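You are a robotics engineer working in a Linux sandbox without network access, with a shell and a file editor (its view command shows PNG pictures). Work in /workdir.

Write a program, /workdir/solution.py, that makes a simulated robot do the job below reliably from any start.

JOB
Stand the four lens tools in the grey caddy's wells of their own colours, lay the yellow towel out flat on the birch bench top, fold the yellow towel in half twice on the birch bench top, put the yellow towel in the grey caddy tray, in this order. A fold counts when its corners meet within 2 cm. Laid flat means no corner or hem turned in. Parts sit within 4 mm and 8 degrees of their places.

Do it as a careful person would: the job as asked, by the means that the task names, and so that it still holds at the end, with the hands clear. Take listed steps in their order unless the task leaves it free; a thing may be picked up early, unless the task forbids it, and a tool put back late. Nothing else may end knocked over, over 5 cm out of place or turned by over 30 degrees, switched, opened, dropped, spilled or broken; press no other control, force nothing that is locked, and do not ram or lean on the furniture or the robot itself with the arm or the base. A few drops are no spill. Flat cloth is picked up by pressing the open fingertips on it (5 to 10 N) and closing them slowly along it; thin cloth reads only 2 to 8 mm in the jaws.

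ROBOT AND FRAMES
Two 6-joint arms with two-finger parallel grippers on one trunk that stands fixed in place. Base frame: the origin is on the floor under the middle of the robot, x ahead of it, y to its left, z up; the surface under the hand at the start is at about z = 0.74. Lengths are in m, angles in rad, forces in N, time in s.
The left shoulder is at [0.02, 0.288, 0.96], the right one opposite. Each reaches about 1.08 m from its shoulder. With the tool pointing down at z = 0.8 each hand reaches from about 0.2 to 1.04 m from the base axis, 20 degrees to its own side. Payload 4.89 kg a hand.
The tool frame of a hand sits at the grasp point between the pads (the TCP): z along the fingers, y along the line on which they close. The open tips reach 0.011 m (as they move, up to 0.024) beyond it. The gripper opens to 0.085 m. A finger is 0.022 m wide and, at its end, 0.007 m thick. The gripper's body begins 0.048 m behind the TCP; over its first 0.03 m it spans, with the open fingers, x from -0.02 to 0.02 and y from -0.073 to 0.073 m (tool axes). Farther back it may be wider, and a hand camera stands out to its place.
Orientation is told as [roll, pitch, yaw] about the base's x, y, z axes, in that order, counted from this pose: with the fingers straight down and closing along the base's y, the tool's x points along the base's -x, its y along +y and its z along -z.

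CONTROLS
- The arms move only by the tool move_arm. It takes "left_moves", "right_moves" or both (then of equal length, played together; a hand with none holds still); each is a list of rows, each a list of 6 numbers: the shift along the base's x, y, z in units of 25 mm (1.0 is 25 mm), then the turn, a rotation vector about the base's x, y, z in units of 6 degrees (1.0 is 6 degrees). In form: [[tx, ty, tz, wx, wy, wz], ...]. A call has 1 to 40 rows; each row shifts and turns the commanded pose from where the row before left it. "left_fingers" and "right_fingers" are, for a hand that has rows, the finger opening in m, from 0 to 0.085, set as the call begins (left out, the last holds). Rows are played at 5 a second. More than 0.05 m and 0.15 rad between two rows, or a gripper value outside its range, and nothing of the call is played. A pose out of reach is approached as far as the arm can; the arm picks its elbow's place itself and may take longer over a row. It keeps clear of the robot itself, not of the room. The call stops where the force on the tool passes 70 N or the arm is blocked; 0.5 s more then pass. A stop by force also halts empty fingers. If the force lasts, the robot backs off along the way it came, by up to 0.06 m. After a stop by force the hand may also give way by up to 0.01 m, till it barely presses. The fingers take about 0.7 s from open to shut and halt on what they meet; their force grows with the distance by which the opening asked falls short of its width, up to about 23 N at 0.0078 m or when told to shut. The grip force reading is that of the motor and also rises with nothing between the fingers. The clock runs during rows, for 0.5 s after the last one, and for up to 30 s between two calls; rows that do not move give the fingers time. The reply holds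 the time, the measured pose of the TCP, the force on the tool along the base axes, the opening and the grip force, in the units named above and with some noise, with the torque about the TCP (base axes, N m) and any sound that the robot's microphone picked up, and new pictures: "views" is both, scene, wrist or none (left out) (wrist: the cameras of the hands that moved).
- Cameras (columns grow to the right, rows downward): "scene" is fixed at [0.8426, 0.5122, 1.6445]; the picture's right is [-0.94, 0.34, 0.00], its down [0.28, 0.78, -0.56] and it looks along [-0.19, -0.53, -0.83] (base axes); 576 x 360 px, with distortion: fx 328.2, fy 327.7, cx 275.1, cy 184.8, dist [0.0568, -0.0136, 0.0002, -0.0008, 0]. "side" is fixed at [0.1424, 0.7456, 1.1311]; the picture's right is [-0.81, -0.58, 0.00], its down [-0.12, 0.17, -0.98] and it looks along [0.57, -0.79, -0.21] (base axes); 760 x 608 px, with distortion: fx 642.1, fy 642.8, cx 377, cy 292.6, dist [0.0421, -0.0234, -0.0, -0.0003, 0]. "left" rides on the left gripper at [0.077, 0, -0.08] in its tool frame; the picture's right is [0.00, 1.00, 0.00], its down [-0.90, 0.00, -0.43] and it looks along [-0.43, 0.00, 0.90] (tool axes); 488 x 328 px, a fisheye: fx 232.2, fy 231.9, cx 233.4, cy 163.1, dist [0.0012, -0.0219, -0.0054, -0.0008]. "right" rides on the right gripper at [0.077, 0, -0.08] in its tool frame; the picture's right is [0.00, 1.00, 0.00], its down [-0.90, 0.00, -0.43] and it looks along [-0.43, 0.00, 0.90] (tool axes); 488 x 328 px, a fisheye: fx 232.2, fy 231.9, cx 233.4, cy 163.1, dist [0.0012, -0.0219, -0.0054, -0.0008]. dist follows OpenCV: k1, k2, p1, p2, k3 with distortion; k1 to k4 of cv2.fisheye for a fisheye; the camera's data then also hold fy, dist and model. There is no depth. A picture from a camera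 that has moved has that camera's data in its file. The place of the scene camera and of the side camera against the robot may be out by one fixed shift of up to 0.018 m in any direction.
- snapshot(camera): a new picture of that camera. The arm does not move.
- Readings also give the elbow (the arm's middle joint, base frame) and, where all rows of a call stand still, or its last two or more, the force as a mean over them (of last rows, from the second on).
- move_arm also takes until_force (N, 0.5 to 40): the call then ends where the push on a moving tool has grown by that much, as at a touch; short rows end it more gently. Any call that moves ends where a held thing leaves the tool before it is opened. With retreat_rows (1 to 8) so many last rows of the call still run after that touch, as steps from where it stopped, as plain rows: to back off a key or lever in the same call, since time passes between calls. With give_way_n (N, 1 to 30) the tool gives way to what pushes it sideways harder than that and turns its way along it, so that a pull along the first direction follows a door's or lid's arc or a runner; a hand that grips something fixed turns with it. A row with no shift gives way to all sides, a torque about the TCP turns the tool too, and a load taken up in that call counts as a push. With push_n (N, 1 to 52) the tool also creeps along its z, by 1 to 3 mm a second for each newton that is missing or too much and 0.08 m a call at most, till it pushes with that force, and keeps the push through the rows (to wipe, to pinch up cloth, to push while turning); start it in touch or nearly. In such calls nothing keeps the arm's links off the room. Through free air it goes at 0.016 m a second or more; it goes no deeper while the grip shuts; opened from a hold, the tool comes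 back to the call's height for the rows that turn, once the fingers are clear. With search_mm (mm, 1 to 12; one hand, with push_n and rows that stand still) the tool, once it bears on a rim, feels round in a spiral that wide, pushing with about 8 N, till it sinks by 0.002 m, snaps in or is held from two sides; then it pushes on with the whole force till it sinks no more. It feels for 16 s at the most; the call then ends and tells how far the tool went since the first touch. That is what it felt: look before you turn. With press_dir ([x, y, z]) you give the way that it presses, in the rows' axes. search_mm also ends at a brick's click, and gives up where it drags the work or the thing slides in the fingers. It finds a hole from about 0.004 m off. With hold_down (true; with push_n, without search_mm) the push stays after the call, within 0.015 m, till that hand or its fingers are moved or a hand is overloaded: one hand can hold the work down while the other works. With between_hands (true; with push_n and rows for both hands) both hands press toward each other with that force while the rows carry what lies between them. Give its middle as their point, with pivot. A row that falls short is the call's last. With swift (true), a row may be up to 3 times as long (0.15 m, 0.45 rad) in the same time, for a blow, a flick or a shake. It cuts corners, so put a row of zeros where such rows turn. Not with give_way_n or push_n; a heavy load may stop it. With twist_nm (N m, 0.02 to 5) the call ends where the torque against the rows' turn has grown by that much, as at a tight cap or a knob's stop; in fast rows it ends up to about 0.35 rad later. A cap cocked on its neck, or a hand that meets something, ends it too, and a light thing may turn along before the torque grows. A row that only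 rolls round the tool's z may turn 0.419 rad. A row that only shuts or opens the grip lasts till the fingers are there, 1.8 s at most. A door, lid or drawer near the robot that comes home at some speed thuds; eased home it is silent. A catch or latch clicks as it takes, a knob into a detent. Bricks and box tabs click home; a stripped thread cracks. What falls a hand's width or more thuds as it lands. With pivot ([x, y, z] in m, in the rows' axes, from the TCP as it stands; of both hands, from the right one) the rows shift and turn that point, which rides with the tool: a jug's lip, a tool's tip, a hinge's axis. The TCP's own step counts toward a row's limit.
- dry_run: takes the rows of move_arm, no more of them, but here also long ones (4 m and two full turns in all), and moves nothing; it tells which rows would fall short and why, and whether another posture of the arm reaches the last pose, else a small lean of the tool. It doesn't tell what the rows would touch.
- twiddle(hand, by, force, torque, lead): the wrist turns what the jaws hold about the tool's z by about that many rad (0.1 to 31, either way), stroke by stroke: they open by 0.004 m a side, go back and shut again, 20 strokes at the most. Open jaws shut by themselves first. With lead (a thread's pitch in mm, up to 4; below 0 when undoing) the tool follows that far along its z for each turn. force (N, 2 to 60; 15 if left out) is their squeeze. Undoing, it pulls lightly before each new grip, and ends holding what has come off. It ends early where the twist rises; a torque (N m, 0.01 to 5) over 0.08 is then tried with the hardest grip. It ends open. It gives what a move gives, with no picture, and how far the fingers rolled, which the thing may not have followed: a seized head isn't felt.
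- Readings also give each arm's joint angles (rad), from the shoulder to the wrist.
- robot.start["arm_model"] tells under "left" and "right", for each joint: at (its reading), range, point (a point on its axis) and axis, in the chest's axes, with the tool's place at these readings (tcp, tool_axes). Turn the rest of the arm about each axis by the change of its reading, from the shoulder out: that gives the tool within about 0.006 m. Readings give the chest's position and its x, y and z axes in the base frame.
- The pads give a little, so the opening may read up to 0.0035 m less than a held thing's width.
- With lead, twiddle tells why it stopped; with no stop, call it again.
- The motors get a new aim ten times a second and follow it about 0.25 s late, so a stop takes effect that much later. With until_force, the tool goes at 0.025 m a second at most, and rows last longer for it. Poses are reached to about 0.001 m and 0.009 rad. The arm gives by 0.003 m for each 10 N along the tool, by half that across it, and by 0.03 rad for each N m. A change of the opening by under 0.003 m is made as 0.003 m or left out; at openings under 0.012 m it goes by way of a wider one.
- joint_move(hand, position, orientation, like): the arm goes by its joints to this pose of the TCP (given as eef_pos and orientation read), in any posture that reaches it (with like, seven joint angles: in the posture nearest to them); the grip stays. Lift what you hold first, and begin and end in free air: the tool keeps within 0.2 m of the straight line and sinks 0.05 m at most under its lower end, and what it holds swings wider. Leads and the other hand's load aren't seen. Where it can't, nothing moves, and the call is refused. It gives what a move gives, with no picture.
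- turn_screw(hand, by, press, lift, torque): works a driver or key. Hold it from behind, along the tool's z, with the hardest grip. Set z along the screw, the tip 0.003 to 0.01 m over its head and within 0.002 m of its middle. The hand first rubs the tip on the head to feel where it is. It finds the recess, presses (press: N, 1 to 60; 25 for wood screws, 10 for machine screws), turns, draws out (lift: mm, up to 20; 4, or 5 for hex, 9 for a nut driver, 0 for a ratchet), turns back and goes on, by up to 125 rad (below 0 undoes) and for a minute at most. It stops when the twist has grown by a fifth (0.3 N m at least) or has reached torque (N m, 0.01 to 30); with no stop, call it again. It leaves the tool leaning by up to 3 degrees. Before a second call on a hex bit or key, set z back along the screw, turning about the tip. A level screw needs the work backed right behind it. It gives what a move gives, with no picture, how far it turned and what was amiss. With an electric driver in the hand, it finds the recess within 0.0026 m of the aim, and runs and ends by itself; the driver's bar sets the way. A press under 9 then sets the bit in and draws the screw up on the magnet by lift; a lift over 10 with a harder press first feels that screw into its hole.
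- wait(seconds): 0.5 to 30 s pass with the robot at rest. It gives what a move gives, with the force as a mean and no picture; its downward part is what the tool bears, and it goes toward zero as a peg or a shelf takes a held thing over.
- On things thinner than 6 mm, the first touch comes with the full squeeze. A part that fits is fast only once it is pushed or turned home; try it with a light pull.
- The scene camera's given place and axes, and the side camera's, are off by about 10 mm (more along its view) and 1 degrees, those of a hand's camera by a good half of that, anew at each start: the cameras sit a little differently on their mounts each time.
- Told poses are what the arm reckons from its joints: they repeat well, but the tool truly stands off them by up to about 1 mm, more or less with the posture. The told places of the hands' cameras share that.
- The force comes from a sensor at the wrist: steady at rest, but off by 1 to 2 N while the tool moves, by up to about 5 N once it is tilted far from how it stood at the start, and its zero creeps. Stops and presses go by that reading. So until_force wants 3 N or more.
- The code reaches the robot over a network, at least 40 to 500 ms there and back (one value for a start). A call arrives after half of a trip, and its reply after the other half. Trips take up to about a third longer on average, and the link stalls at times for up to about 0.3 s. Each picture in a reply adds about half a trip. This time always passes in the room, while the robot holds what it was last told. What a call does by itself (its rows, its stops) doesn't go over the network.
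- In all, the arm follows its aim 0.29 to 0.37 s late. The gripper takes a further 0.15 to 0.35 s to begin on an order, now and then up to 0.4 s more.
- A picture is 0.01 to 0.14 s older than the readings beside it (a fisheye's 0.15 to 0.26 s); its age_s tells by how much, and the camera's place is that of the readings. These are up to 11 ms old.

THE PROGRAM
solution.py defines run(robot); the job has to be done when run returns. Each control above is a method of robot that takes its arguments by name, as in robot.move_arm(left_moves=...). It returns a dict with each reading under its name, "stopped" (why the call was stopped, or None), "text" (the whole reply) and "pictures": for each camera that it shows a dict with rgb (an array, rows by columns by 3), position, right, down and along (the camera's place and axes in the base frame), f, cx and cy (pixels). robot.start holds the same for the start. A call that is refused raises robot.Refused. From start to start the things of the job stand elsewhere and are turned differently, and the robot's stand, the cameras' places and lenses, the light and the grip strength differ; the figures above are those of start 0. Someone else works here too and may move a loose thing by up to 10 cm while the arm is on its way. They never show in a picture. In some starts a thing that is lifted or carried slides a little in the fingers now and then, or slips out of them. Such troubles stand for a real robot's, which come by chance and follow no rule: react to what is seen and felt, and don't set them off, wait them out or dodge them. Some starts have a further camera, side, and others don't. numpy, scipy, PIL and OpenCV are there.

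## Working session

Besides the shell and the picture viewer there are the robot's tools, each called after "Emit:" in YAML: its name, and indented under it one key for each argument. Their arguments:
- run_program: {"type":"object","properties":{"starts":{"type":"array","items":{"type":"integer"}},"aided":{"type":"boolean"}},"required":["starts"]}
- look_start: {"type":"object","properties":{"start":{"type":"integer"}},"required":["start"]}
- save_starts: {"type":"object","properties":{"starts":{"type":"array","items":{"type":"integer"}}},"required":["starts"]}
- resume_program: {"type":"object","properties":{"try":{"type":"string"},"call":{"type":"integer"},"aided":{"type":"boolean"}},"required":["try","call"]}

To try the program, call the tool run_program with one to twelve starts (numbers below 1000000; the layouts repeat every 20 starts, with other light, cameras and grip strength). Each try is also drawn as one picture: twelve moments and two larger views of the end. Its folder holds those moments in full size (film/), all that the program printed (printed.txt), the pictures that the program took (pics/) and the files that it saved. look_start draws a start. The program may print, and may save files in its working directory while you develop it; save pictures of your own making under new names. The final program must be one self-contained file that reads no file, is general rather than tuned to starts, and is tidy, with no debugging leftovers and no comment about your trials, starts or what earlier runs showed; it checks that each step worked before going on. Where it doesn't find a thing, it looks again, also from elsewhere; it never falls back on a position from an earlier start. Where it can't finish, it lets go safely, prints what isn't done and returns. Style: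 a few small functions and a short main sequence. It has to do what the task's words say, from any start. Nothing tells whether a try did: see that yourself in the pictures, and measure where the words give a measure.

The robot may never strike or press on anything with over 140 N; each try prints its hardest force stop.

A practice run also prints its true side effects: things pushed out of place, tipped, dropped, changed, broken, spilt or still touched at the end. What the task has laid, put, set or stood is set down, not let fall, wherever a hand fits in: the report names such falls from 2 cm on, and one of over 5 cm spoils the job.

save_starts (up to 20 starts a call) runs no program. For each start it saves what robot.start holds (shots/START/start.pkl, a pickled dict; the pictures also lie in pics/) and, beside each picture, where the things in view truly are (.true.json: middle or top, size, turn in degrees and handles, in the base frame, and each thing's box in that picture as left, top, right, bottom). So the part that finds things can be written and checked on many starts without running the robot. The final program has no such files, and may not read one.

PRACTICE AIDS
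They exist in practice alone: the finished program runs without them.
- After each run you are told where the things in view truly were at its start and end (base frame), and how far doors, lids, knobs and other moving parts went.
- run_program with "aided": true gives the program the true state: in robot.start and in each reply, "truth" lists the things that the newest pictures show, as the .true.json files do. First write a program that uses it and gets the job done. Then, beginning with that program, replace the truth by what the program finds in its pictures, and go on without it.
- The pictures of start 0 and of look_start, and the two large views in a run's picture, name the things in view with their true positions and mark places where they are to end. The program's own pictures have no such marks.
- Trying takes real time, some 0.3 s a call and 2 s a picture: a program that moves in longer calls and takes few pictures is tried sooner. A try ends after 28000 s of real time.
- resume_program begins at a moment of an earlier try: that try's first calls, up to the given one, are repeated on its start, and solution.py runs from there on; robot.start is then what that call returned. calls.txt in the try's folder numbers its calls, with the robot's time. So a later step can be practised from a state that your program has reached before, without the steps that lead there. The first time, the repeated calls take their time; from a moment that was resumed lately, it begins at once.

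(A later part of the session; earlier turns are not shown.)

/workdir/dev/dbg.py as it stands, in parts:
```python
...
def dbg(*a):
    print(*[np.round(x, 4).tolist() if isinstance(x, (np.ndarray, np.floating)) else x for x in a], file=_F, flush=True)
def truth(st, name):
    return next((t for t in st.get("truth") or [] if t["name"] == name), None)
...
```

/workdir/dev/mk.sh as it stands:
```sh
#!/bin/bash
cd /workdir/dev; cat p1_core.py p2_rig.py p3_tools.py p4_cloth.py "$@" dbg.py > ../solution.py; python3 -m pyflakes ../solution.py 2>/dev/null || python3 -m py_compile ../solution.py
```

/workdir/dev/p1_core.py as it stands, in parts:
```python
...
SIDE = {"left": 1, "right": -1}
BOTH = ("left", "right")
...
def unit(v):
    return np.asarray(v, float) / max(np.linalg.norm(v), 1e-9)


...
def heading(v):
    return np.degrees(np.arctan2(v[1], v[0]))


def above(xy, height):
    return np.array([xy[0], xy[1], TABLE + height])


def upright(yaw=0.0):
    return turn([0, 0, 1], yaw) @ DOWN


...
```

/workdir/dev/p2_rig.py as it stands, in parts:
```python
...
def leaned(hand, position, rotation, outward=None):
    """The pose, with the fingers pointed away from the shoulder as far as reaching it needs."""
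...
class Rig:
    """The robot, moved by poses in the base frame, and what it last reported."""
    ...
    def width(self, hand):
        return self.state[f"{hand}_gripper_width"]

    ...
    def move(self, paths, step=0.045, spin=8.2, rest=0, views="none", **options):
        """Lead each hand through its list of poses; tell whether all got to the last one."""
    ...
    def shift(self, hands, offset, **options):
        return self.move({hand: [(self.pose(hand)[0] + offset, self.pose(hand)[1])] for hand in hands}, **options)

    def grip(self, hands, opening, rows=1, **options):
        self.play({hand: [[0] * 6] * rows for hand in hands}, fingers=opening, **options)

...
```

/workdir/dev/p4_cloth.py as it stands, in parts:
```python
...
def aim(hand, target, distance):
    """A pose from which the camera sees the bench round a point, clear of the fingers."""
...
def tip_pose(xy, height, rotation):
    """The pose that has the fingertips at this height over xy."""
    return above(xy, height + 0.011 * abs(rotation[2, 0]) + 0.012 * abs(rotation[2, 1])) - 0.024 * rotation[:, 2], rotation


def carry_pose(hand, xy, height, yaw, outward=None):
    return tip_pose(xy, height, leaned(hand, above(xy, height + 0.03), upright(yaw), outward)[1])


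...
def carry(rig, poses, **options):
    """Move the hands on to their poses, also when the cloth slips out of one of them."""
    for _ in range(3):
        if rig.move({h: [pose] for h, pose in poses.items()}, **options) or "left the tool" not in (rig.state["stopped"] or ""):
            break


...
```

View /tmp/a.png

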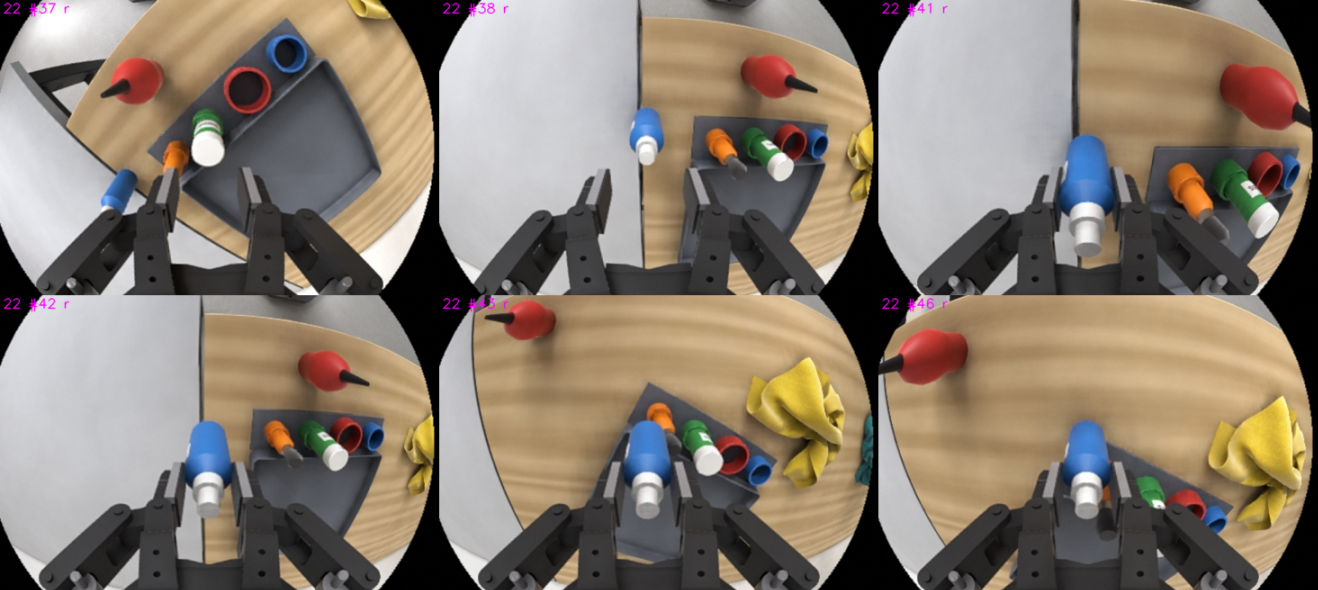

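```bash
cd /workdir/dev; python3 - <<'E'
import pickle
L=pickle.load(open('/workdir/runs/008_start22/log.pkl','rb'))
for e in L:
    if e['tag']=='pic' and e['n'] in (37,42,43):
        print(e['n'])
        for t in e['st'].get('truth') or []:
            print('   ',{k:v for k,v in t.items() if k not in('box',)})
E
```

```text
37
    {'name': 'blue spray bottle', 'centre': [0.581, -0.375, 0.787], 'size': [0.032, 0.032, 0.095], 'yaw': 29.0, 'tilt': 0, 'foot_top_z': [0.74, 0.835]}
    {'name': 'red blower', 'centre': [0.516, -0.244, 0.796], 'size': [0.046, 0.046, 0.112], 'yaw': 41.0, 'tilt': 0, 'foot_top_z': [0.74, 0.852]}
    {'name': 'green swab tube', 'centre': [0.604, -0.235, 0.784], 'size': [0.027, 0.027, 0.08], 'yaw': -124.0, 'tilt': 0, 'foot_top_z': [0.744, 0.824]}
    {'name': 'orange brush', 'centre': [0.604, -0.288, 0.785], 'size': [0.02, 0.02, 0.082], 'yaw': -84.0, 'tilt': 0, 'foot_top_z': [0.744, 0.826]}
    {'name': 'yellow towel', 'centre': [0.654, 0.147, 0.758], 'corners': [[0.545, 0.109, 0.755], [0.629, 0.015, 0.748], [0.768, 0.156, 0.756], [0.676, 0.231, 0.742]], 'top_z': 0.803, 'own_corners': [[0.68, 0.182, 0.741], [0.768, 0.156, 0.756], [0.586, 0.022, 0.741], [0.56, 0.18, 0.741]], 'lies_open': 0.28}
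    {'name': 'birch bench top', 'top': [0.802, 0.3, 0.74], 'size': [1.34, 0.665], 'yaw': -90.0}
    {'name': 'grey caddy tray', 'top': [0.745, -0.2, 0.744], 'size': [0.226, 0.216], 'yaw': -90.0}
    {'name': 'grey caddy', 'centre': [0.717, -0.2, 0.753], 'size': [0.236, 0.283, 0.026], 'yaw': -90.0, 'tilt': 0, 'foot_top_z': [0.74, 0.766]}
    {'name': 'teal t-shirt', 'centre': [0.692, 0.513, 0.784], 'corners': [[0.602, 0.584, 0.743], [0.627, 0.365, 0.747], [0.776, 0.412, 0.742], [0.755, 0.588, 0.801]], 'top_z': 0.884, 'own_corners': [[0.598, 0.505, 0.743], [0.702, 0.531, 0.742], [0.611, 0.384, 0.752], [0.623, 0.572, 0.741]], 'lies_open': 0.12, 'neck': [0.802, 0.481, 0.745]}
    {'name': 'folded teal t-shirt', 'centre': [0.684, 0.796, 0.769], 'size': [0.286, 0.372, 0.02], 'yaw': -89.0, 'tilt': 0, 'foot_top_z': [0.76, 0.779]}
42
    {'name': 'blue spray bottle', 'centre': [0.58, -0.374, 0.864], 'size': [0.032, 0.032, 0.095], 'yaw': 34.0, 'tilt': 1, 'foot_top_z': [0.816, 0.911]}
    {'name': 'red blower', 'centre': [0.516, -0.244, 0.796], 'size': [0.046, 0.046, 0.112], 'yaw': 41.0, 'tilt': 0, 'foot_top_z': [0.74, 0.852]}
    {'name': 'green swab tube', 'centre': [0.604, -0.235, 0.784], 'size': [0.027, 0.027, 0.08], 'yaw': -124.0, 'tilt': 0, 'foot_top_z': [0.744, 0.824]}
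    {'name': 'orange brush', 'centre': [0.604, -0.288, 0.785], 'size': [0.02, 0.02, 0.082], 'yaw': -84.0, 'tilt': 0, 'foot_top_z': [0.744, 0.826]}
    {'name': 'yellow towel', 'centre': [0.654, 0.147, 0.758], 'corners': [[0.545, 0.109, 0.755], [0.629, 0.015, 0.748], [0.768, 0.156, 0.756], [0.676, 0.231, 0.742]], 'top_z': 0.803, 'own_corners': [[0.68, 0.182, 0.741], [0.768, 0.156, 0.756], [0.586, 0.022, 0.741], [0.56, 0.18, 0.741]], 'lies_open': 0.28}
    {'name': 'birch bench top', 'top': [0.802, 0.3, 0.74], 'size': [1.34, 0.665], 'yaw': -90.0}
    {'name': 'grey caddy tray', 'top': [0.745, -0.2, 0.744], 'size': [0.226, 0.216], 'yaw': -90.0}
    {'name': 'grey caddy', 'centre': [0.717, -0.2, 0.753], 'size': [0.236, 0.283, 0.026], 'yaw': -90.0, 'tilt': 0, 'foot_top_z': [0.74, 0.766]}
    {'name': 'teal t-shirt', 'centre': [0.692, 0.513, 0.784], 'corners': [[0.602, 0.584, 0.743], [0.627, 0.365, 0.747], [0.776, 0.412, 0.742], [0.755, 0.588, 0.801]], 'top_z': 0.884, 'own_corners': [[0.598, 0.505, 0.743], [0.702, 0.531, 0.742], [0.611, 0.384, 0.752], [0.623, 0.572, 0.741]], 'lies_open': 0.12, 'neck': [0.802, 0.481, 0.745]}
    {'name': 'folded teal t-shirt', 'centre': [0.684, 0.796, 0.769], 'size': [0.286, 0.372, 0.02], 'yaw': -89.0, 'tilt': 0, 'foot_top_z': [0.76, 0.779]}
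43
    {'name': 'blue spray bottle', 'centre': [0.639, -0.115, 0.864], 'size': [0.032, 0.032, 0.095], 'yaw': 34.0, 'tilt': 1, 'foot_top_z': [0.816, 0.911]}
    {'name': 'red blower', 'centre': [0.516, -0.244, 0.796], 'size': [0.046, 0.046, 0.112], 'yaw': 41.0, 'tilt': 0, 'foot_top_z': [0.74, 0.852]}
    {'name': 'green swab tube', 'centre': [0.665, -0.055, 0.784], 'size': [0.027, 0.027, 0.08], 'yaw': -152.0, 'tilt': 0, 'foot_top_z': [0.744, 0.824]}
    {'name': 'orange brush', 'centre': [0.644, -0.096, 0.787], 'size': [0.02, 0.02, 0.082], 'yaw': -114.0, 'tilt': 9, 'foot_top_z': [0.744, 0.829]}
    {'name': 'yellow towel', 'centre': [0.654, 0.147, 0.758], 'corners': [[0.545, 0.109, 0.755], [0.629, 0.015, 0.748], [0.768, 0.156, 0.756], [0.676, 0.231, 0.742]], 'top_z': 0.803, 'own_corners': [[0.68, 0.182, 0.741], [0.768, 0.156, 0.756], [0.586, 0.022, 0.741], [0.56, 0.18, 0.741]], 'lies_open': 0.28}
    {'name': 'birch bench top', 'top': [0.802, 0.3, 0.74], 'size': [1.34, 0.665], 'yaw': -90.0}
    {'name': 'grey caddy tray', 'top': [0.807, -0.09, 0.744], 'size': [0.226, 0.216], 'yaw': -118.0}
    {'name': 'grey caddy', 'centre': [0.781, -0.076, 0.753], 'size': [0.236, 0.283, 0.026], 'yaw': -118.0, 'tilt': 0, 'foot_top_z': [0.74, 0.766]}
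    {'name': 'teal t-shirt', 'centre': [0.692, 0.513, 0.784], 'corners': [[0.602, 0.584, 0.743], [0.627, 0.365, 0.747], [0.776, 0.412, 0.742], [0.755, 0.588, 0.801]], 'top_z': 0.884, 'own_corners': [[0.598, 0.505, 0.743], [0.702, 0.531, 0.742], [0.611, 0.384, 0.752], [0.623, 0.572, 0.741]], 'lies_open': 0.12, 'neck': [0.802, 0.481, 0.745]}
    {'name': 'folded teal t-shirt', 'centre': [0.684, 0.796, 0.769], 'size': [0.286, 0.372, 0.02], 'yaw': -89.0, 'tilt': 0, 'foot_top_z': [0.76, 0.779]}
```

```bash
cd /workdir/dev; cat rounds.py; cat pstat.py; cat ../mont.py; python3 rounds.py 008 20,21,24,26 0.8
```

```text
import sys,pickle,glob; sys.path.insert(0,'..')
from mont import *
dbg=print; keep=lambda *a,**k:None
exec(''.join(open(f).read() for f in 'p1_core.py p2_rig.py p3_tools.py p4_cloth.py'.split()))
def topdown(v,c,half=0.26,res=0.002,z=0.003):
    a=np.arange(half,-half,-res); X,Y=np.meshgrid(c[0]+a,c[1]+a,indexing='ij')
    im=sample(np.ascontiguousarray(v.picture['rgb'][...,::-1]),v.project(np.dstack([X,Y,np.full(X.shape,TABLE+z)]))).copy()
    f=lambda p:(int(round((c[1]+half-p[1])/res)),int(round((c[0]+half-p[0])/res)))
    return im,f
def towel(st): return next((t for t in st.get('truth') or [] if t['name']=='yellow towel'),None)
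def panels(run,half=0.23,res=0.002):
    L=pickle.load(open(run+'/log.pkl','rb')); out=[]; lab=[]; last=None
    m=[e for e in L if e['tag']=='mounts'][0]
    for e in L:
        if e['tag']=='pic' and 'left' in e['st']['pictures']: last=e
        if e['tag']=='plan':
            v=View(last['st']['pictures']['left'],m['mounts']['left']); o=e['outline']
            im,f=topdown(v,(o.max(0)+o.min(0))/2,half,res)
            t=towel(last['st'])
            if t:
                for k,p in enumerate(t['own_corners']): cv2.circle(im,f(p),3,(0,0,255),1)
            for h,p in e['plans'].items():
                d=(p['rotation']@[0,p['opening']/2,0])[:2]; cv2.line(im,f(p['xy']-d),f(p['xy']+d),(255,0,0) if h=='left' else (0,140,0),2)
            out.append(im); lab.append('%s #%d %.2f/%.2f'%(run.split('start')[-1],last['n'],area(o)/TOWEL**2,t['lies_open'] if t else 0))
    return out,lab
if __name__=='__main__':
    runs=sorted(glob.glob('../runs/%s_start*'%sys.argv[1]),key=lambda r:int(r.split('start')[-1].split('_')[0]))
    if len(sys.argv)>2: runs=[r for r in runs if r.split('start')[-1] in sys.argv[2].split(',')]
    P=[panels(r) for r in runs]; P=[p for p in P if p[0]]; n=min(8,max(len(p[0]) for p in P)); ims=[];labs=[]
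    for o,l in P:
        pad=(-len(o))%n; ims+=o+[np.zeros((9,9,3),np.uint8)]*pad; labs+=l+['']*pad
    mont(ims,'/tmp/a.png',n,float(sys.argv[3]) if len(sys.argv)>3 else 0.85,labs)
import sys,pickle,glob,numpy as np,collections
def towel(st): return next((t for t in st.get('truth') or [] if t['name']=='yellow towel'),None)
rows=[]
for run in sorted(glob.glob('../runs/%s_start*'%sys.argv[1])):
    L=pickle.load(open(run+'/log.pkl','rb'))
    for i,e in enumerate(L):
        if e['tag']!='pinch': continue
        pics=[p for p in L[i:] if p['tag']=='pic']
        j=next((k for k in range(i+1,len(L)) if L[k]['tag'] in('plan',)),len(L))
        after=[p for p in L[i:j] if p['tag']=='pic']
        pre=[p for p in L[:i] if p['tag']=='pic' and towel(p['st'])][-1]
        for h,p in e['plans'].items():
            k=h=='right'; t0=towel(pre['st']); c0=np.array(t0['own_corners'])
            out=np.array([np.cos(np.radians(p['outward'])),np.sin(np.radians(p['outward']))])
            tip=p['xy']+out*p['opening']/2; ci=np.linalg.norm(c0[:,:2]-tip,axis=1).argmin()
            st=pics[1]['st']; w=st[h+'_gripper_width']; g=st[h+'_gripper_force']
            hang=next((q for q in after if q['st'][h+'_eef_pos'][2]>1.05 and q['st'][h+'_gripper_width']<0.02 and towel(q['st'])),None)
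            r=dict(run=run[-2:],n=pics[1]['n'],h=h[0],att=e['attempt'],o=p['opening'],tilt=e['params']['tilt'][k],out=round(p['outward']%360),d=np.linalg.norm(c0[ci,:2]-tip)*1e3,gap=(tip-c0[ci,:2])@out*1e3,z0=(c0[ci,2]-.74)*1e3,cov=t0['lies_open'],w=w*1e3,g=g,rel=e['params']['release'][k],wipe=e['params']['wipe'][k])
            if hang and w>0.001:
                r['hang']=np.round(1e3*(np.array(towel(hang['st'])['own_corners'][ci])-hang['st'][h+'_eef_pos'])).astype(int).tolist(); r['hw']=hang['st'][h+'_gripper_width']*1e3
                low=[q for q in after if q['n']>hang['n'] and q['st'][h+'_eef_pos'][2]<0.78]
                if low and towel(after[-1]['st']):
                    r['end']=np.round(1e3*(np.array(towel(after[-1]['st'])['own_corners'][ci])-[*low[0]['st'][h+'_eef_pos'][:2],0.74])).astype(int).tolist()
            rows.append(r)
pickle.dump(rows,open('/tmp/rows.pkl','wb'))
for key in ('o','tilt','att'):
    print(key,{v:'%d/%d'%(sum(r['w']>1 for r in rows if r[key]==v and (key=='att' or r['att']==0)),sum(r[key]==v and (key=='att' or r['att']==0) for r in rows)) for v in sorted({r[key] for r in rows})})
for r in sorted(rows,key=lambda r:(r['o'],r['tilt'])):
    if r['att']==0 and r['d']<22 and r['cov']>0.55: print('%(run)s #%(n)3d %(h)s o%(o).3f t%(tilt)d out%(out)3d gap%(gap)3.0f z%(z0)2.0f w%(w).1f/%(g)2.0f'%r,r.get('hang',''),'r%(rel).3f W%(wipe).2f'%r,r.get('end',''))
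import sys, numpy as np, cv2
def mont(ims, out, cols=3, scale=1.0, labels=None):
    ims=[cv2.imread(i) if isinstance(i,str) else i for i in ims]
    h=max(i.shape[0] for i in ims); w=max(i.shape[1] for i in ims)
    rows=(len(ims)+cols-1)//cols
    M=np.zeros((rows*h,cols*w,3),np.uint8)
    for k,i in enumerate(ims):
        if i.ndim==2: i=cv2.cvtColor(i,cv2.COLOR_GRAY2BGR)
        i=i.copy()
        if labels: cv2.putText(i,str(labels[k]),(3,14),0,0.5,(255,0,255),1,cv2.LINE_AA)
        M[(k//cols)*h:(k//cols)*h+i.shape[0],(k%cols)*w:(k%cols)*w+i.shape[1]]=i
    if scale!=1: M=cv2.resize(M,None,fx=scale,fy=scale,interpolation=cv2.INTER_CUBIC if scale>1 else cv2.INTER_AREA)
    cv2.imwrite(out,M)
if __name__=='__main__':
    mont(sys.argv[4:],sys.argv[1],int(sys.argv[2]),float(sys.argv[3]),[a.split('/')[-1][:-4] for a in sys.argv[4:]])
```

View /tmp/a.png

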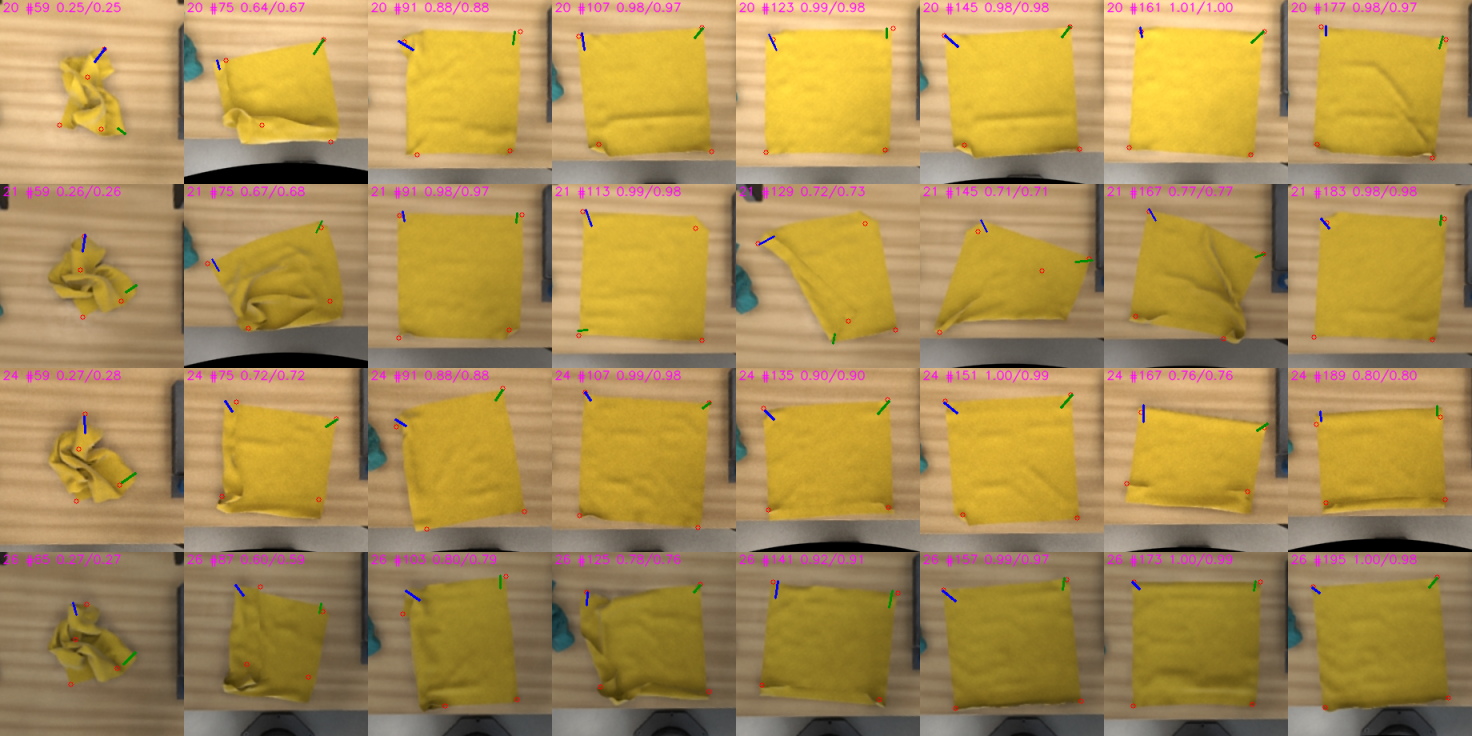

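```bash
cd /workdir/dev; python3 pstat.py 008 | awk 'NR<=3 || /\] r.*\[/' | sort -k12,13 | cut -c1-130 | head -120
```

```text
att {0: '111/176', 1: '29/65', 2: '3/36'}
tilt {0: '56/100', 2: '55/76'}
27 #150 r o0.042 t0 out346 gap 17 z10 w2.8/21 [0, -1, -7] r0.025 W0.04 [-48, -9, 1]
o {0.024: '28/60', 0.032: '37/55', 0.039: '0/0', 0.042: '46/61', 0.047: '0/0', 0.054: '0/0', 0.057: '0/0', 0.062: '0/0', 0.0720000
20 # 97 l o0.042 t0 out 57 gap 15 z 1 w2.4/21 [0, 0, -25] r0.025 W0.04 [-20, -4, 6]
27 # 84 r o0.042 t0 out 69 gap  4 z 1 w2.4/21 [1, -12, -30] r0.025 W0.00 [-19, -11, 17]
24 # 97 l o0.032 t2 out 60 gap 14 z 1 w2.6/ 6 [13, 11, -26] r0.025 W0.04 [-28, 20, 16]
31 #109 l o0.042 t2 out 51 gap  6 z14 w3.6/ 2 [1, -3, -14] r0.025 W0.00 [-20, -1, 13]
21 # 81 l o0.032 t2 out 30 gap  4 z 4 w1.7/33 [-8, 3, -37] r0.012 W0.04 [-34, -4, 8]
27 #194 r o0.024 t2 out352 gap 11 z15 w2.4/21 [0, 7, -9] r0.012 W0.04 [-14, 3, 21]
20 #167 r o0.042 t0 out312 gap  1 z 1 w2.4/ 9 [1, 3, -25] r0.025 W0.04 [-47, 8, 20]
31 #109 r o0.032 t2 out321 gap  4 z 1 w2.0/22 [-1, 1, -24] r0.025 W0.04 [-65, -12, 1]
31 #147 r o0.032 t2 out314 gap  3 z 1 w2.0/22 [-1, 1, -24] r0.025 W0.04 [-16, -12, 19]
31 #179 r o0.032 t0 out315 gap  4 z 9 w1.6/22 [-1, 2, -20] r0.012 W0.04 [-20, -13, 3]
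26 #147 r o0.042 t0 out348 gap  4 z 1 w2.4/20 [0, -10, -25] r0.025 W0.04 [-26, -17, 13]
28 #179 l o0.032 t0 out351 gap 20 z 1 w9.6/31 [0, -4, -25] r0.025 W0.00 [21, -3, 2]
24 #113 r o0.024 t0 out311 gap  4 z 7 w1.3/39 [0, 0, -14] r0.012 W0.04 [-30, 7, 25]
25 #133 r o0.042 t2 out317 gap -0 z 1 w2.2/21 [0, 1, -21] r0.025 W0.04 [-26, -11, 3]
26 #131 r o0.024 t2 out317 gap  3 z 1 w2.1/20 [0, 1, -24] r0.012 W0.04 [-19, -3, 18]
20 #113 l o0.042 t2 out  8 gap  6 z13 w2.4/21 [0, 10, -20] r0.012 W0.00 [-26, 10, 9]
26 #147 l o0.042 t0 out354 gap  5 z 1 w2.4/20 [0, 12, -23] r0.012 W0.04 [-45, 8, 16]
21 #135 l o0.042 t0 out118 gap  1 z 2 w2.3/10 [0, 18, -11] r0.012 W0.04 [-44, 6, 14]
20 #113 r o0.032 t2 out321 gap  3 z 1 w2.4/21 [0, 2, -24] r0.025 W0.00 [-22, -2, 11]
21 #173 r o0.024 t0 out290 gap  2 z 1 w2.0/33 [0, 2, -25] r0.025 W0.04 [-24, -4, 12]
25 #165 r o0.024 t2 out317 gap  1 z 1 w1.1/21 [0, 3, -23] r0.012 W0.04 [246, 352, 10]
24 #141 r o0.042 t2 out318 gap  3 z 3 w2.0/39 [0, 4, -22] r0.012 W0.00 [-24, -6, 10]
26 #163 r o0.032 t2 out350 gap  5 z 1 w2.1/20 [0, 4, -24] r0.025 W0.04 [-24, 1, 12]
27 #210 r o0.042 t0 out310 gap  1 z 1 w2.0/21 [0, 5, -25] r0.012 W0.00 [-32, -10, 11]
21 #173 l o0.032 t2 out 29 gap  5 z11 w2.0/33 [0, 6, -8] r0.012 W0.04 [-17, 12, 1]
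26 #131 l o0.032 t0 out357 gap -8 z27 w2.7/ 8 [0, 8, -26] r0.012 W0.00 [18, 10, 19]
20 #183 r o0.032 t0 out348 gap  8 z 1 w2.1/21 [1, -1, -24] r0.012 W0.04 [-25, -3, 13]
24 #157 r o0.042 t2 out319 gap  5 z 7 w2.3/39 [1, -2, -8] r0.025 W0.00 [20, -14, 8]
28 #103 r o0.042 t0 out352 gap  3 z 2 w2.3/31 [1, -7, -25] r0.025 W0.00 [11, -3, 7]
20 #151 r o0.032 t0 out322 gap  2 z 1 w2.1/21 [1, 0, -24] r0.012 W0.04 [-42, -3, 10]
26 #201 r o0.032 t0 out321 gap  2 z 1 w2.1/20 [1, 1, -25] r0.025 W0.04 [-1, -1, 28]
25 #111 l o0.042 t0 out356 gap  4 z 1 w2.2/21 [1, 7, -25] r0.012 W0.04 [-15, 6, 16]
28 #195 r o0.042 t0 out324 gap -1 z 1 w2.3/31 [12, -3, -30] r0.025 W0.04 [-14, -5, 3]
31 #163 r o0.024 t2 out307 gap 17 z 1 w2.4/22 [5, 18, -27] r0.025 W0.04 [-11, 23, 3]
31 #125 r o0.024 t2 out312 gap 15 z 1 w2.4/22 [7, -13, -30] r0.025 W0.04 [-21, -11, 3]
24 # 81 r o0.032 t2 out302 gap  1 z 1 w1.3/39 [0, 3, -22] r0.012 W0.04 [-22, 14, 1]
30 #150 l o0.024 t2 out 10 gap  7 z 4 w1.6/25 [0, 8, -13] r0.025 W0.00 [-13, 7, 8]
30 #194 l o0.024 t2 out 42 gap  3 z 4 w1.6/25 [0, -2, -18] r0.025 W0.04 [-14, 7, 2]
28 #163 l o0.032 t0 out 30 gap  2 z 1 w1.6/31 [0, -2, -34] r0.025 W0.00 [-10, -2, 16]
28 #195 l o0.032 t2 out 47 gap  2 z 1 w1.6/31 [0, -3, -24] r0.012 W0.00 [19, 3, 26]
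21 # 97 l o0.024 t2 out 10 gap  9 z11 w1.7/33 [0, 4, -17] r0.025 W0.04 [-14, 14, 2]
24 # 97 r o0.032 t0 out326 gap  1 z 1 w1.7/38 [0, 2, -24] r0.025 W0.04 [-57, -16, 2]
24 #157 l o0.042 t0 out 49 gap  2 z 6 w1.7/39 [1, 6, -10] r0.025 W0.00 [41, 11, 9]
25 #165 l o0.024 t2 out 48 gap  2 z 1 w1.9/20 [0, -3, -25] r0.025 W0.04 [-31, -2, 17]
25 #149 l o0.032 t2 out 46 gap 12 z 1 w1.9/21 [0, 9, -24] r0.012 W0.04 [-18, 21, 9]
31 #163 l o0.032 t2 out 44 gap  1 z 1 w2.0/22 [1, 0, -24] r0.012 W0.04 [-17, 15, 24]
24 #141 l o0.032 t2 out 44 gap -4 z 1 w2.0/39 [8, -4, -32] r0.012 W0.04 [-14, -7, 18]
20 # 97 r o0.032 t2 out355 gap  3 z 1 w2.1/20 [0, -12, -22] r0.025 W0.00 [-39, -3, 4]
26 #179 l o0.024 t0 out 46 gap  2 z 1 w2.1/20 [0, -2, -25] r0.012 W0.04 [-64, 22, 13]
20 #183 l o0.024 t0 out  2 gap  4 z 1 w2.1/21 [0, 13, -22] r0.012 W0.04 [-10, 7, 9]
20 # 81 r o0.042 t2 out325 gap  3 z 1 w2.1/21 [1, 1, -24] r0.025 W0.00 [-17, -2, 11]
28 #103 l o0.032 t0 out 41 gap  5 z 1 w2.1/30 [0, -1, -24] r0.012 W0.00 [15, 7, 18]
25 #133 l o0.042 t2 out  1 gap  6 z 1 w2.2/22 [0, 10, -24] r0.025 W0.04 [-28, 14, 13]
28 #141 l o0.032 t0 out 38 gap 14 z 1 w2.3/30 [0, -2, -25] r0.025 W0.00 [8, 3, 13]
21 # 81 r o0.032 t0 out333 gap 16 z 1 w2.3/33 [0, -5, -24] r0.012 W0.04 [-14, -1, 16]
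21 #189 l o0.032 t2 out 42 gap 18 z 1 w2.3/33 [0, -11, -24] r0.012 W0.00 [2, -2, 3]
20 #151 l o0.042 t0 out 49 gap -1 z 1 w2.4/ 4 [1, -4, -25] r0.025 W0.04 [-24, 6, 13]
26 #163 l o0.042 t2 out 52 gap  1 z 1 w2.4/ 7 [1, 0, -25] r0.025 W0.04 [-27, 9, 8]
30 #178 l o0.042 t0 out 37 gap  1 z 1 w2.4/ 8 [0, -6, -25] r0.012 W0.04 [12, 8, 7]
20 #167 l o0.024 t2 out 12 gap 14 z 1 w2.4/21 [0, 5, -29] r0.025 W0.04 [-13, 13, 21]
27 #128 l o0.032 t0 out 38 gap 15 z 1 w2.4/21 [0, 5, -25] r0.025 W0.04 [-20, -1, 2]
27 #172 l o0.042 t2 out 51 gap 17 z 1 w2.4/21 [1, -17, -30] r0.025 W0.04 [-31, -11, 10]
30 # 90 r o0.042 t0 out317 gap  2 z 1 w2.4/24 [7, 4, -30] r0.012 W0.00 [20, -1, 2]
30 #216 l o0.042 t0 out  4 gap  4 z 1 w2.4/25 [0, 6, -25] r0.012 W0.04 [-25, 7, 11]
20 #129 l o0.042 t0 out 26 gap 17 z 1 w2.7/21 [0, -8, -14] r0.012 W0.04 [-45, -11, 3]
31 # 81 r o0.042 t0 out299 gap 17 z 1 w2.8/22 [-1, -4, -16] r0.025 W0.00 [13, 0, 9]
30 #106 l o0.042 t2 out 71 gap  9 z 2 w3.2/26 [-1, 9, -20] r0.025 W0.04 [-15, 15, 12]
```

```bash
cd /workdir/dev; cat xb.py x2.py; cat zoom.py; cat mock.py | head -80; python3 -c "import mujoco" ; grep -n "side" -m3 ../runs/005_start8/calls.txt | head
```

```text
def aim(hand, target, distance=0.52):
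    for pitch in range(12, -50, -3):
        rotation = turn([0, 1, 0], pitch) @ upright()
        position = above(target, 0) - rotation @ (np.array([0.077, 0, -0.08]) + distance * np.array([-0.216, 0, 0.976]))
        if in_reach(hand, position, rotation):
            break
    return position, rotation

def corners(rig):
    return np.array(rig.robot.truth["yellow towel"]["own_corners"])

def shot(rig, spot, tag):
    rig.move({"right": [(above(spot + [-0.15, -0.33], 0.25), upright())], "left": [aim("left", spot, 0.45)]}, rest=2, views="both", fingers=0.085)
    dbg("SHOT", tag)

def xpinch(rig, plans, opening=0.032, force=7):
    hands = list(plans)
    rig.move({h: [leaned(h, above(xy, 0.11), R), (above(xy, 0.05), R)] for h, (xy, R) in plans.items()}, fingers=opening)
    rig.move({h: [(above(xy, 0.03), R)] for h, (xy, R) in plans.items()}, step=0.015, views="wrist")
    rig.grip(hands, None, rows=3, push_n=force)
    rig.grip(hands, 0.0, rows=3, push_n=force, views="wrist")
    rig.shift(hands, [0, 0, 0.02], step=0.015, views="wrist")
    return all(rig.width(hand) > 0.0005 for hand in hands)

def near_far(c):
    order = np.argsort(c[:, 0]); n, f = c[order[:2], :2], c[order[2:], :2]
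    n, f = n[np.argsort(-n[:, 1])], f[np.argsort(-f[:, 1])]
    return dict(zip(BOTH, n)), dict(zip(BOTH, f))
def run(robot):
    rig = Rig(robot)
    spot = np.array([0.74, 0.1975])
    for opening in (0.045, 0.03, 0.06):
        for kind in "CEDBA":
            n, f = near_far(corners(rig))
            across = unit(n["left"] - n["right"]); ahead = np.array([across[1], -across[0]])
            plans = {}
            for h in BOTH:
                inward = -SIDE[h] * across; diag = unit(ahead + inward)
                close, xy = {"A": (ahead, n[h] + ahead * (opening / 2 + 0.007) + inward * 0.013),
                             "B": (ahead, n[h] + ahead * (opening / 2 - 0.005) + inward * 0.013),
                             "C": (diag, n[h] + diag * (opening / 2 - 0.003)),
                             "D": (diag, n[h] + diag * (opening / 2 + 0.012)),
                             "E": (unit(ahead - inward), n[h] + diag * 0.018)}[kind]
                yaw = (heading(close) - 90 + 90 + SIDE[h] * 45) % 180 - 90 - SIDE[h] * 45
                plans[h] = (xy, upright(yaw))
            rig.move({h: [(above(xy, 0.05), R), (above(xy, 0.03), R)] for h, (xy, R) in plans.items()}, fingers=opening, step=0.03)
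            rig.grip(BOTH, None, rows=3, push_n=7)
            rig.grip(BOTH, 0.0, rows=3, push_n=7)
            rig.shift(BOTH, [0, 0, 0.03], step=0.015, views="wrist")
            m, _ = near_far(corners(rig)); c = corners(rig)
            dbg("TRIAL", kind, opening, *["%s w%.4f/%.0f corner %s" % (h, rig.width(h), rig.state[h + "_gripper_force"],
                 np.round(1000 * (c[np.linalg.norm(c[:, :2] - m[h], axis=1).argmin()] - rig.pose(h)[0])).tolist()) for h in BOTH])
            rig.shift(BOTH, [0, 0, -0.025], step=0.015)
            rig.grip(BOTH, opening + 0.01)
            rig.shift(BOTH, [0, 0, 0.04], views="wrist")
import sys,pickle; sys.path.insert(0,'..')
from mont import *
# zoom.py cols scale run:cam:n1,n2 ... (crop round the fingertips)
ims=[];lab=[]
for a in sys.argv[3:]:
    run,cam,ns=a.split(':'); ns=[int(n) for n in ns.split(',')] if '-' not in ns else range(int(ns.split('-')[0]),int(ns.split('-')[1])+1)
    r,s=run.split('.')
    for e in pickle.load(open(f'../runs/{r}_start{s}/log.pkl','rb')):
        if e['tag']=='pic' and e['n'] in ns:
            for c in cam.split(','):
                if c in e['st']['pictures']:
                    im=e['st']['pictures'][c]['rgb'][...,::-1][140:260,160:310]
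                    im=(255*(im/255.)**0.7).astype(np.uint8)
                    ims.append(cv2.resize(im,None,fx=float(sys.argv[2]),fy=float(sys.argv[2]),interpolation=cv2.INTER_CUBIC)); lab.append(f"{s} #{e['n']} {c[0]}")
mont(ims,'/tmp/a.png',int(sys.argv[1]),1,lab)
"""Kinematic stand-in with painted pictures: only for catching exceptions and unreachable poses."""
import sys,pickle,os,time; import numpy as np, cv2
from scipy.spatial.transform import Rotation as Rot
os.makedirs('/tmp/mock',exist_ok=True); src=open('/workdir/solution.py').read(); os.chdir('/tmp/mock')
S={}; exec(compile(src,'/workdir/solution.py','exec'),S)
bx,by=(float(a) for a in sys.argv[1:3]); front=bx-0.3325; wells=np.array([front+0.134,by-0.5,0])
st0=pickle.load(open('/workdir/shots/0/start.pkl','rb')); P0=st0['pictures']['left']
COL=dict(red=(170,35,40),orange=(210,100,20),green=(40,120,50),blue=(30,80,170))
class Refused(Exception): pass
class Mock:
    Refused=Refused
    def __init__(s):
        s.p={h:np.array(st0[h+'_eef_pos']) for h in ('left','right')}; s.R={h:S['DOWN'].copy() for h in s.p}; s.w={h:0.085 for h in s.p}
        s.tools={c:np.array([front+0.05,wells[1]-0.1+0.1*i,0.74]) for i,c in enumerate(COL)}; s.held=None; s.t=0; s.n=0; s.cloth={h:False for h in s.p}
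        c=np.array([front+0.19,wells[1]+0.34]); a=0.156
        sq=[(a,a),(a,-a),(-a,-a),(-a,a)]
        s.shapes=[c+np.array(q) for q in ([(0.1,0),(0.03,0.03),(0,0.1),(-0.1,0.02),(-0.02,-0.1)],[(-0.14,0.21),(-0.14,-0.21),(0.08,0.02)])+(sq,)*int(sys.argv[3])+([(0,a),(0,-a),(-a,-a),(-a,a)],[(0,0),(0,-a),(-a,-a),(-a,0)],[(0.17,-0.26),(0.17,-0.42),(0.01,-0.42),(0.01,-0.26)])]
        s.start=s.state('both',[])
    def pic(s,h):
        R,p=s.R[h],s.p[h]; ax=np.array([[0,1,0],[-0.9026,0,-0.4305],[-0.4305,0,0.9026]])@R.T
        d=dict(P0,position=p+R@[0.077,0,-0.08],right=ax[0],down=ax[1],along=ax[2]); v=S['View'](d,np.zeros(6))
        im=np.full((328,488,3),90,np.uint8); px=np.mgrid[0:328,0:488][::-1].reshape(2,-1).T
        if not hasattr(s,'loc'): s.loc=v.rays(px)@ax.T
        r=s.loc@ax; xy=v.place[:2]+r[:,:2]*((0.74-v.place[2])/np.minimum(r[:,2:],-1e-3)); f=im.reshape(-1,3)
        f[(xy[:,0]>front)&(xy[:,0]<front+0.665)&(xy[:,1]>by-0.7)&(xy[:,1]<by+0.7)]=(190,157,107)
        f[(abs(xy[:,0]-wells[0]-0.114)<0.14)&(abs(xy[:,1]-wells[1])<0.118)]=(60,60,62)
        f[np.linalg.norm(xy-[front+0.22,wells[1]+0.66],axis=1)<0.1]=(30,110,110)
        m=cv2.fillPoly(np.zeros((2000,2000),np.uint8),[np.round((s.shapes[0]+[0,1])*1000).astype(np.int32)],1)
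        ij=np.clip(np.round((xy+[0,1])*1000),0,1999).astype(int); f[m[ij[:,1],ij[:,0]]>0]=(190,160,45)
        a=np.linspace(0,6.283,24); ring=np.c_[np.cos(a),np.sin(a),0*a]; discs=[]
        for c,t in S['TOOLS'].items():
            discs+=[(np.r_[S['well_place'](wells,c),0.74+z],t.well_radius/1000,COL[c]) for z in np.linspace(0.003,0.0265,12)]
            pr=np.array(t.profile)/1000
            discs+=[(s.tools[c]+[0,0,z],np.interp(z,*pr.T),COL[c] if z<=pr[t.coloured-1,0] else (220,220,220)) for z in np.linspace(0,pr[-1,0],40)]
        for c,r,col in sorted(discs,key=lambda d:d[0][2]):
            q=v.project(c+r*ring)
            if abs(q).max()<900: cv2.fillConvexPoly(im,np.round(q*16).astype(np.int32),col,cv2.LINE_AA,4)
        return dict(d,rgb=im)
    def state(s,views,hands,stopped=None):
        d=dict(t=s.t,stopped=stopped,text='',pictures={h:s.pic(h) for h in (s.p if views=='both' else hands if views=='wrist' else [])})
        for h in s.p:
            d.update({h+'_eef_pos':s.p[h].round(4).tolist(),h+'_orientation':Rot.from_matrix(s.R[h]@S['DOWN']).as_euler('xyz').round(3).tolist(),h+'_ft_force':[0,0,0],h+'_moment':[0,0,0],h+'_gripper_width':s.w[h],h+'_gripper_force':0 if s.w[h]>0.01 and not s.held else 30})
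        return d
    def snapshot(s,camera): return dict(stopped=None,text='',pictures={camera:s.pic(camera)})
    def move_arm(s,views='none',**k):
        hands=[h for h in s.p if h+'_moves' in k]; stopped=None; drop=False
        assert len({len(k[h+'_moves']) for h in hands})==1
        for h in hands:
            rows=np.array(k[h+'_moves']); assert len(rows)<=40 and np.linalg.norm(rows[:,:3],axis=1).max()<=2 and np.linalg.norm(rows[:,3:],axis=1).max()*6<=8.59
            w=k.get(h+'_fingers')
            if w is not None:
                assert 0<=w<=0.085; s.w[h]=w
                near=[c for c,q in s.tools.items() if np.linalg.norm(q[:2]-s.p[h][:2])<0.01 and s.p[h][2]<q[2]+0.08]
                if w==0 and near: s.held=near[0]; s.w[h]=S['TOOLS'][near[0]].grip_width
                elif w==0: s.w[h]=0.002; s.cloth[h]=True
                else:
                    drop|=s.cloth[h]; s.cloth[h]=False
                    if h=='right': s.held=None
            for i,r in enumerate(rows):
                d=r[:3]*0.025
                if 'until_force' in k and ((s.held and s.tools[s.held][2]+d[2]<0.743) or (s.cloth[h] and i>4)): stopped='force'; break
                s.p[h]=s.p[h]+d; s.R[h]=Rot.from_rotvec(r[3:]*6,degrees=True).as_matrix()@s.R[h]
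                if h=='right' and s.held: s.tools[s.held]=s.tools[s.held]+d
                if not S['in_reach'](h,s.p[h],s.R[h],0.815): print('REACH',s.n+1,i,h,s.p[h].round(3),s.R[h][:,2].round(2))
            if 'push_n' in k: s.p[h][2]=0.7655
        if drop and len(s.shapes)>1: s.shapes.pop(0)
        s.t+=0.6+0.2*len(rows); s.n+=1
        return s.state(views,hands,stopped)
S['run'](Mock()); print('done')
```

```bash
cd /workdir/dev; cat > xb.py <<'E'

def P(name, hand): return dict(tilt=0)[name]
PARAMS = {}
def corners(rig):
    return np.array(rig.robot.truth["yellow towel"]["own_corners"])

def shot(rig, spot, tag):
    rig.move({"right": [(above(spot + [-0.15, -0.38], 0.28), upright())], "left": [aim("left", spot, 0.45)]}, rest=2, views="both", fingers=0.085)
    c = corners(rig)
    dbg("SHOT", tag, [round(1000 * np.linalg.norm(c[i] - c[j])) for i, j in ((0, 1), (1, 2), (2, 3), (3, 0), (0, 2), (1, 3))])

def xpinch(rig, plans, opening=0.042, force=7):
    hands = list(plans)
    rig.move({h: [leaned(h, above(xy, 0.13), R), tip_pose(xy, 0.03, R)] for h, (xy, R) in plans.items()}, fingers=opening)
    rig.move({h: [tip_pose(xy, 0.008, R)] for h, (xy, R) in plans.items()}, step=0.015, views="wrist")
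    rig.grip(hands, None, rows=3, push_n=force, press_dir=[0, 0, -1])
    rig.grip(hands, 0.0, rows=3, push_n=force, press_dir=[0, 0, -1], views="wrist")
    rig.shift(hands, [0, 0, 0.02], step=0.015, views="both")
    return all(rig.width(hand) > 0.0005 for hand in hands)

def near_far(c):
    order = np.argsort(c[:, 0]); n, f = c[order[:2], :2], c[order[2:], :2]
    n, f = n[np.argsort(-n[:, 1])], f[np.argsort(-f[:, 1])]
    return dict(zip(BOTH, n)), dict(zip(BOTH, f))
E
cat > x3.py <<'E'
def run(robot):
    rig = Rig(robot)
    spot = np.array([0.74, 0.1975])
    dbg("DRY", robot._r.dry_run(left_moves=[[0, -8, -4, 0, 0, 0]], right_moves=[[0, 8, -2, 0, 0, 0]]))
    dbg("DRY", robot._r.dry_run(left_moves=[[0, 1, 0, 0, 0, 0]]))
    shot(rig, spot, "begin")
    n, f = near_far(corners(rig))
    mid = {h: (n[h] + f[h]) / 2 for h in BOTH}
    across = unit(mid["left"] - mid["right"]); a = heading(across) - 90
    xy = {h: mid[h] - SIDE[h] * 0.018 * across for h in BOTH}
    xpinch(rig, {h: (xy[h], upright(a - 90 * SIDE[h])) for h in BOTH}, 0.045)
    half = np.linalg.norm(xy["left"] - xy["right"]) / 2
    c = (xy["left"] + xy["right"]) / 2
    def go(x, z, **k):
        carry(rig, {h: carry_pose(h, np.array([x, c[1] + SIDE[h] * half]), z, -90 * SIDE[h], [1, 0]) for h in BOTH}, step=0.02, views="both", **k)
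    go(c[0], 0.09); go(c[0], 0.19); go(c[0] + 0.08, 0.17); go(c[0] + 0.02, 0.11); go(c[0] - 0.06, 0.03); go(c[0] - 0.085, 0.008)
    rig.grip(BOTH, 0.025, views="both")
    rig.shift(BOTH, [0, 0, 0.1], views="both")
    shot(rig, spot, "fold1")
E
./mk.sh xb.py x3.py
```

```text
(no output)
```

Emit:
resume_program:
  try: "005_start8"
  call: 96
  aided: true

```text
start 8: the program ran to its end; ended at 286 s after 17 calls; force stops 0; side effects: none; picture: runs/009_start8/film.png
truly, at the start (base frame, m): blue spray bottle middle [0.616, -0.183, 0.787], turned 16.0 degrees; red blower middle [0.58, 0.147, 0.796], turned 15.0 degrees; green swab tube middle [0.636, -0.287, 0.78], turned -158.0 degrees; orange brush middle [0.598, -0.082, 0.781], turned -56.0 degrees; yellow towel middle [0.769, 0.212, 0.759], its own corners [[0.795, 0.225, 0.745], [0.88, 0.221, 0.757], [0.708, 0.121, 0.741], [0.648, 0.191, 0.741]], 26% lying open; birch bench top top [0.902, 0.35, 0.74], turned -90.0 degrees; grey caddy tray top [0.845, -0.15, 0.744], turned -90.0 degrees; grey caddy middle [0.817, -0.15, 0.753], turned -90.0 degrees; teal t-shirt middle [0.792, 0.563, 0.784], its own corners (two of the hem, then the upper outer ends) [[0.698, 0.555, 0.743], [0.802, 0.581, 0.742], [0.711, 0.434, 0.752], [0.723, 0.622, 0.741]], the middle of its top edge [0.902, 0.531, 0.745], 12% lying open
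truly, at the end (base frame, m): blue spray bottle middle [0.704, -0.067, 0.791], turned 16.0 degrees; red blower middle [0.705, -0.127, 0.8], turned -30.0 degrees; green swab tube middle [0.642, -0.171, 0.753], turned -147.0 degrees; orange brush middle [0.704, -0.237, 0.785], turned -63.0 degrees; yellow towel middle [0.733, 0.185, 0.744], its own corners [[0.834, 0.339, 0.741], [0.755, 0.349, 0.741], [0.747, 0.038, 0.741], [0.831, 0.035, 0.741]], 58% lying open; birch bench top top [0.902, 0.35, 0.74], turned -90.0 degrees; grey caddy tray top [0.845, -0.15, 0.744], turned -90.0 degrees; grey caddy middle [0.817, -0.15, 0.753], turned -90.0 degrees
```

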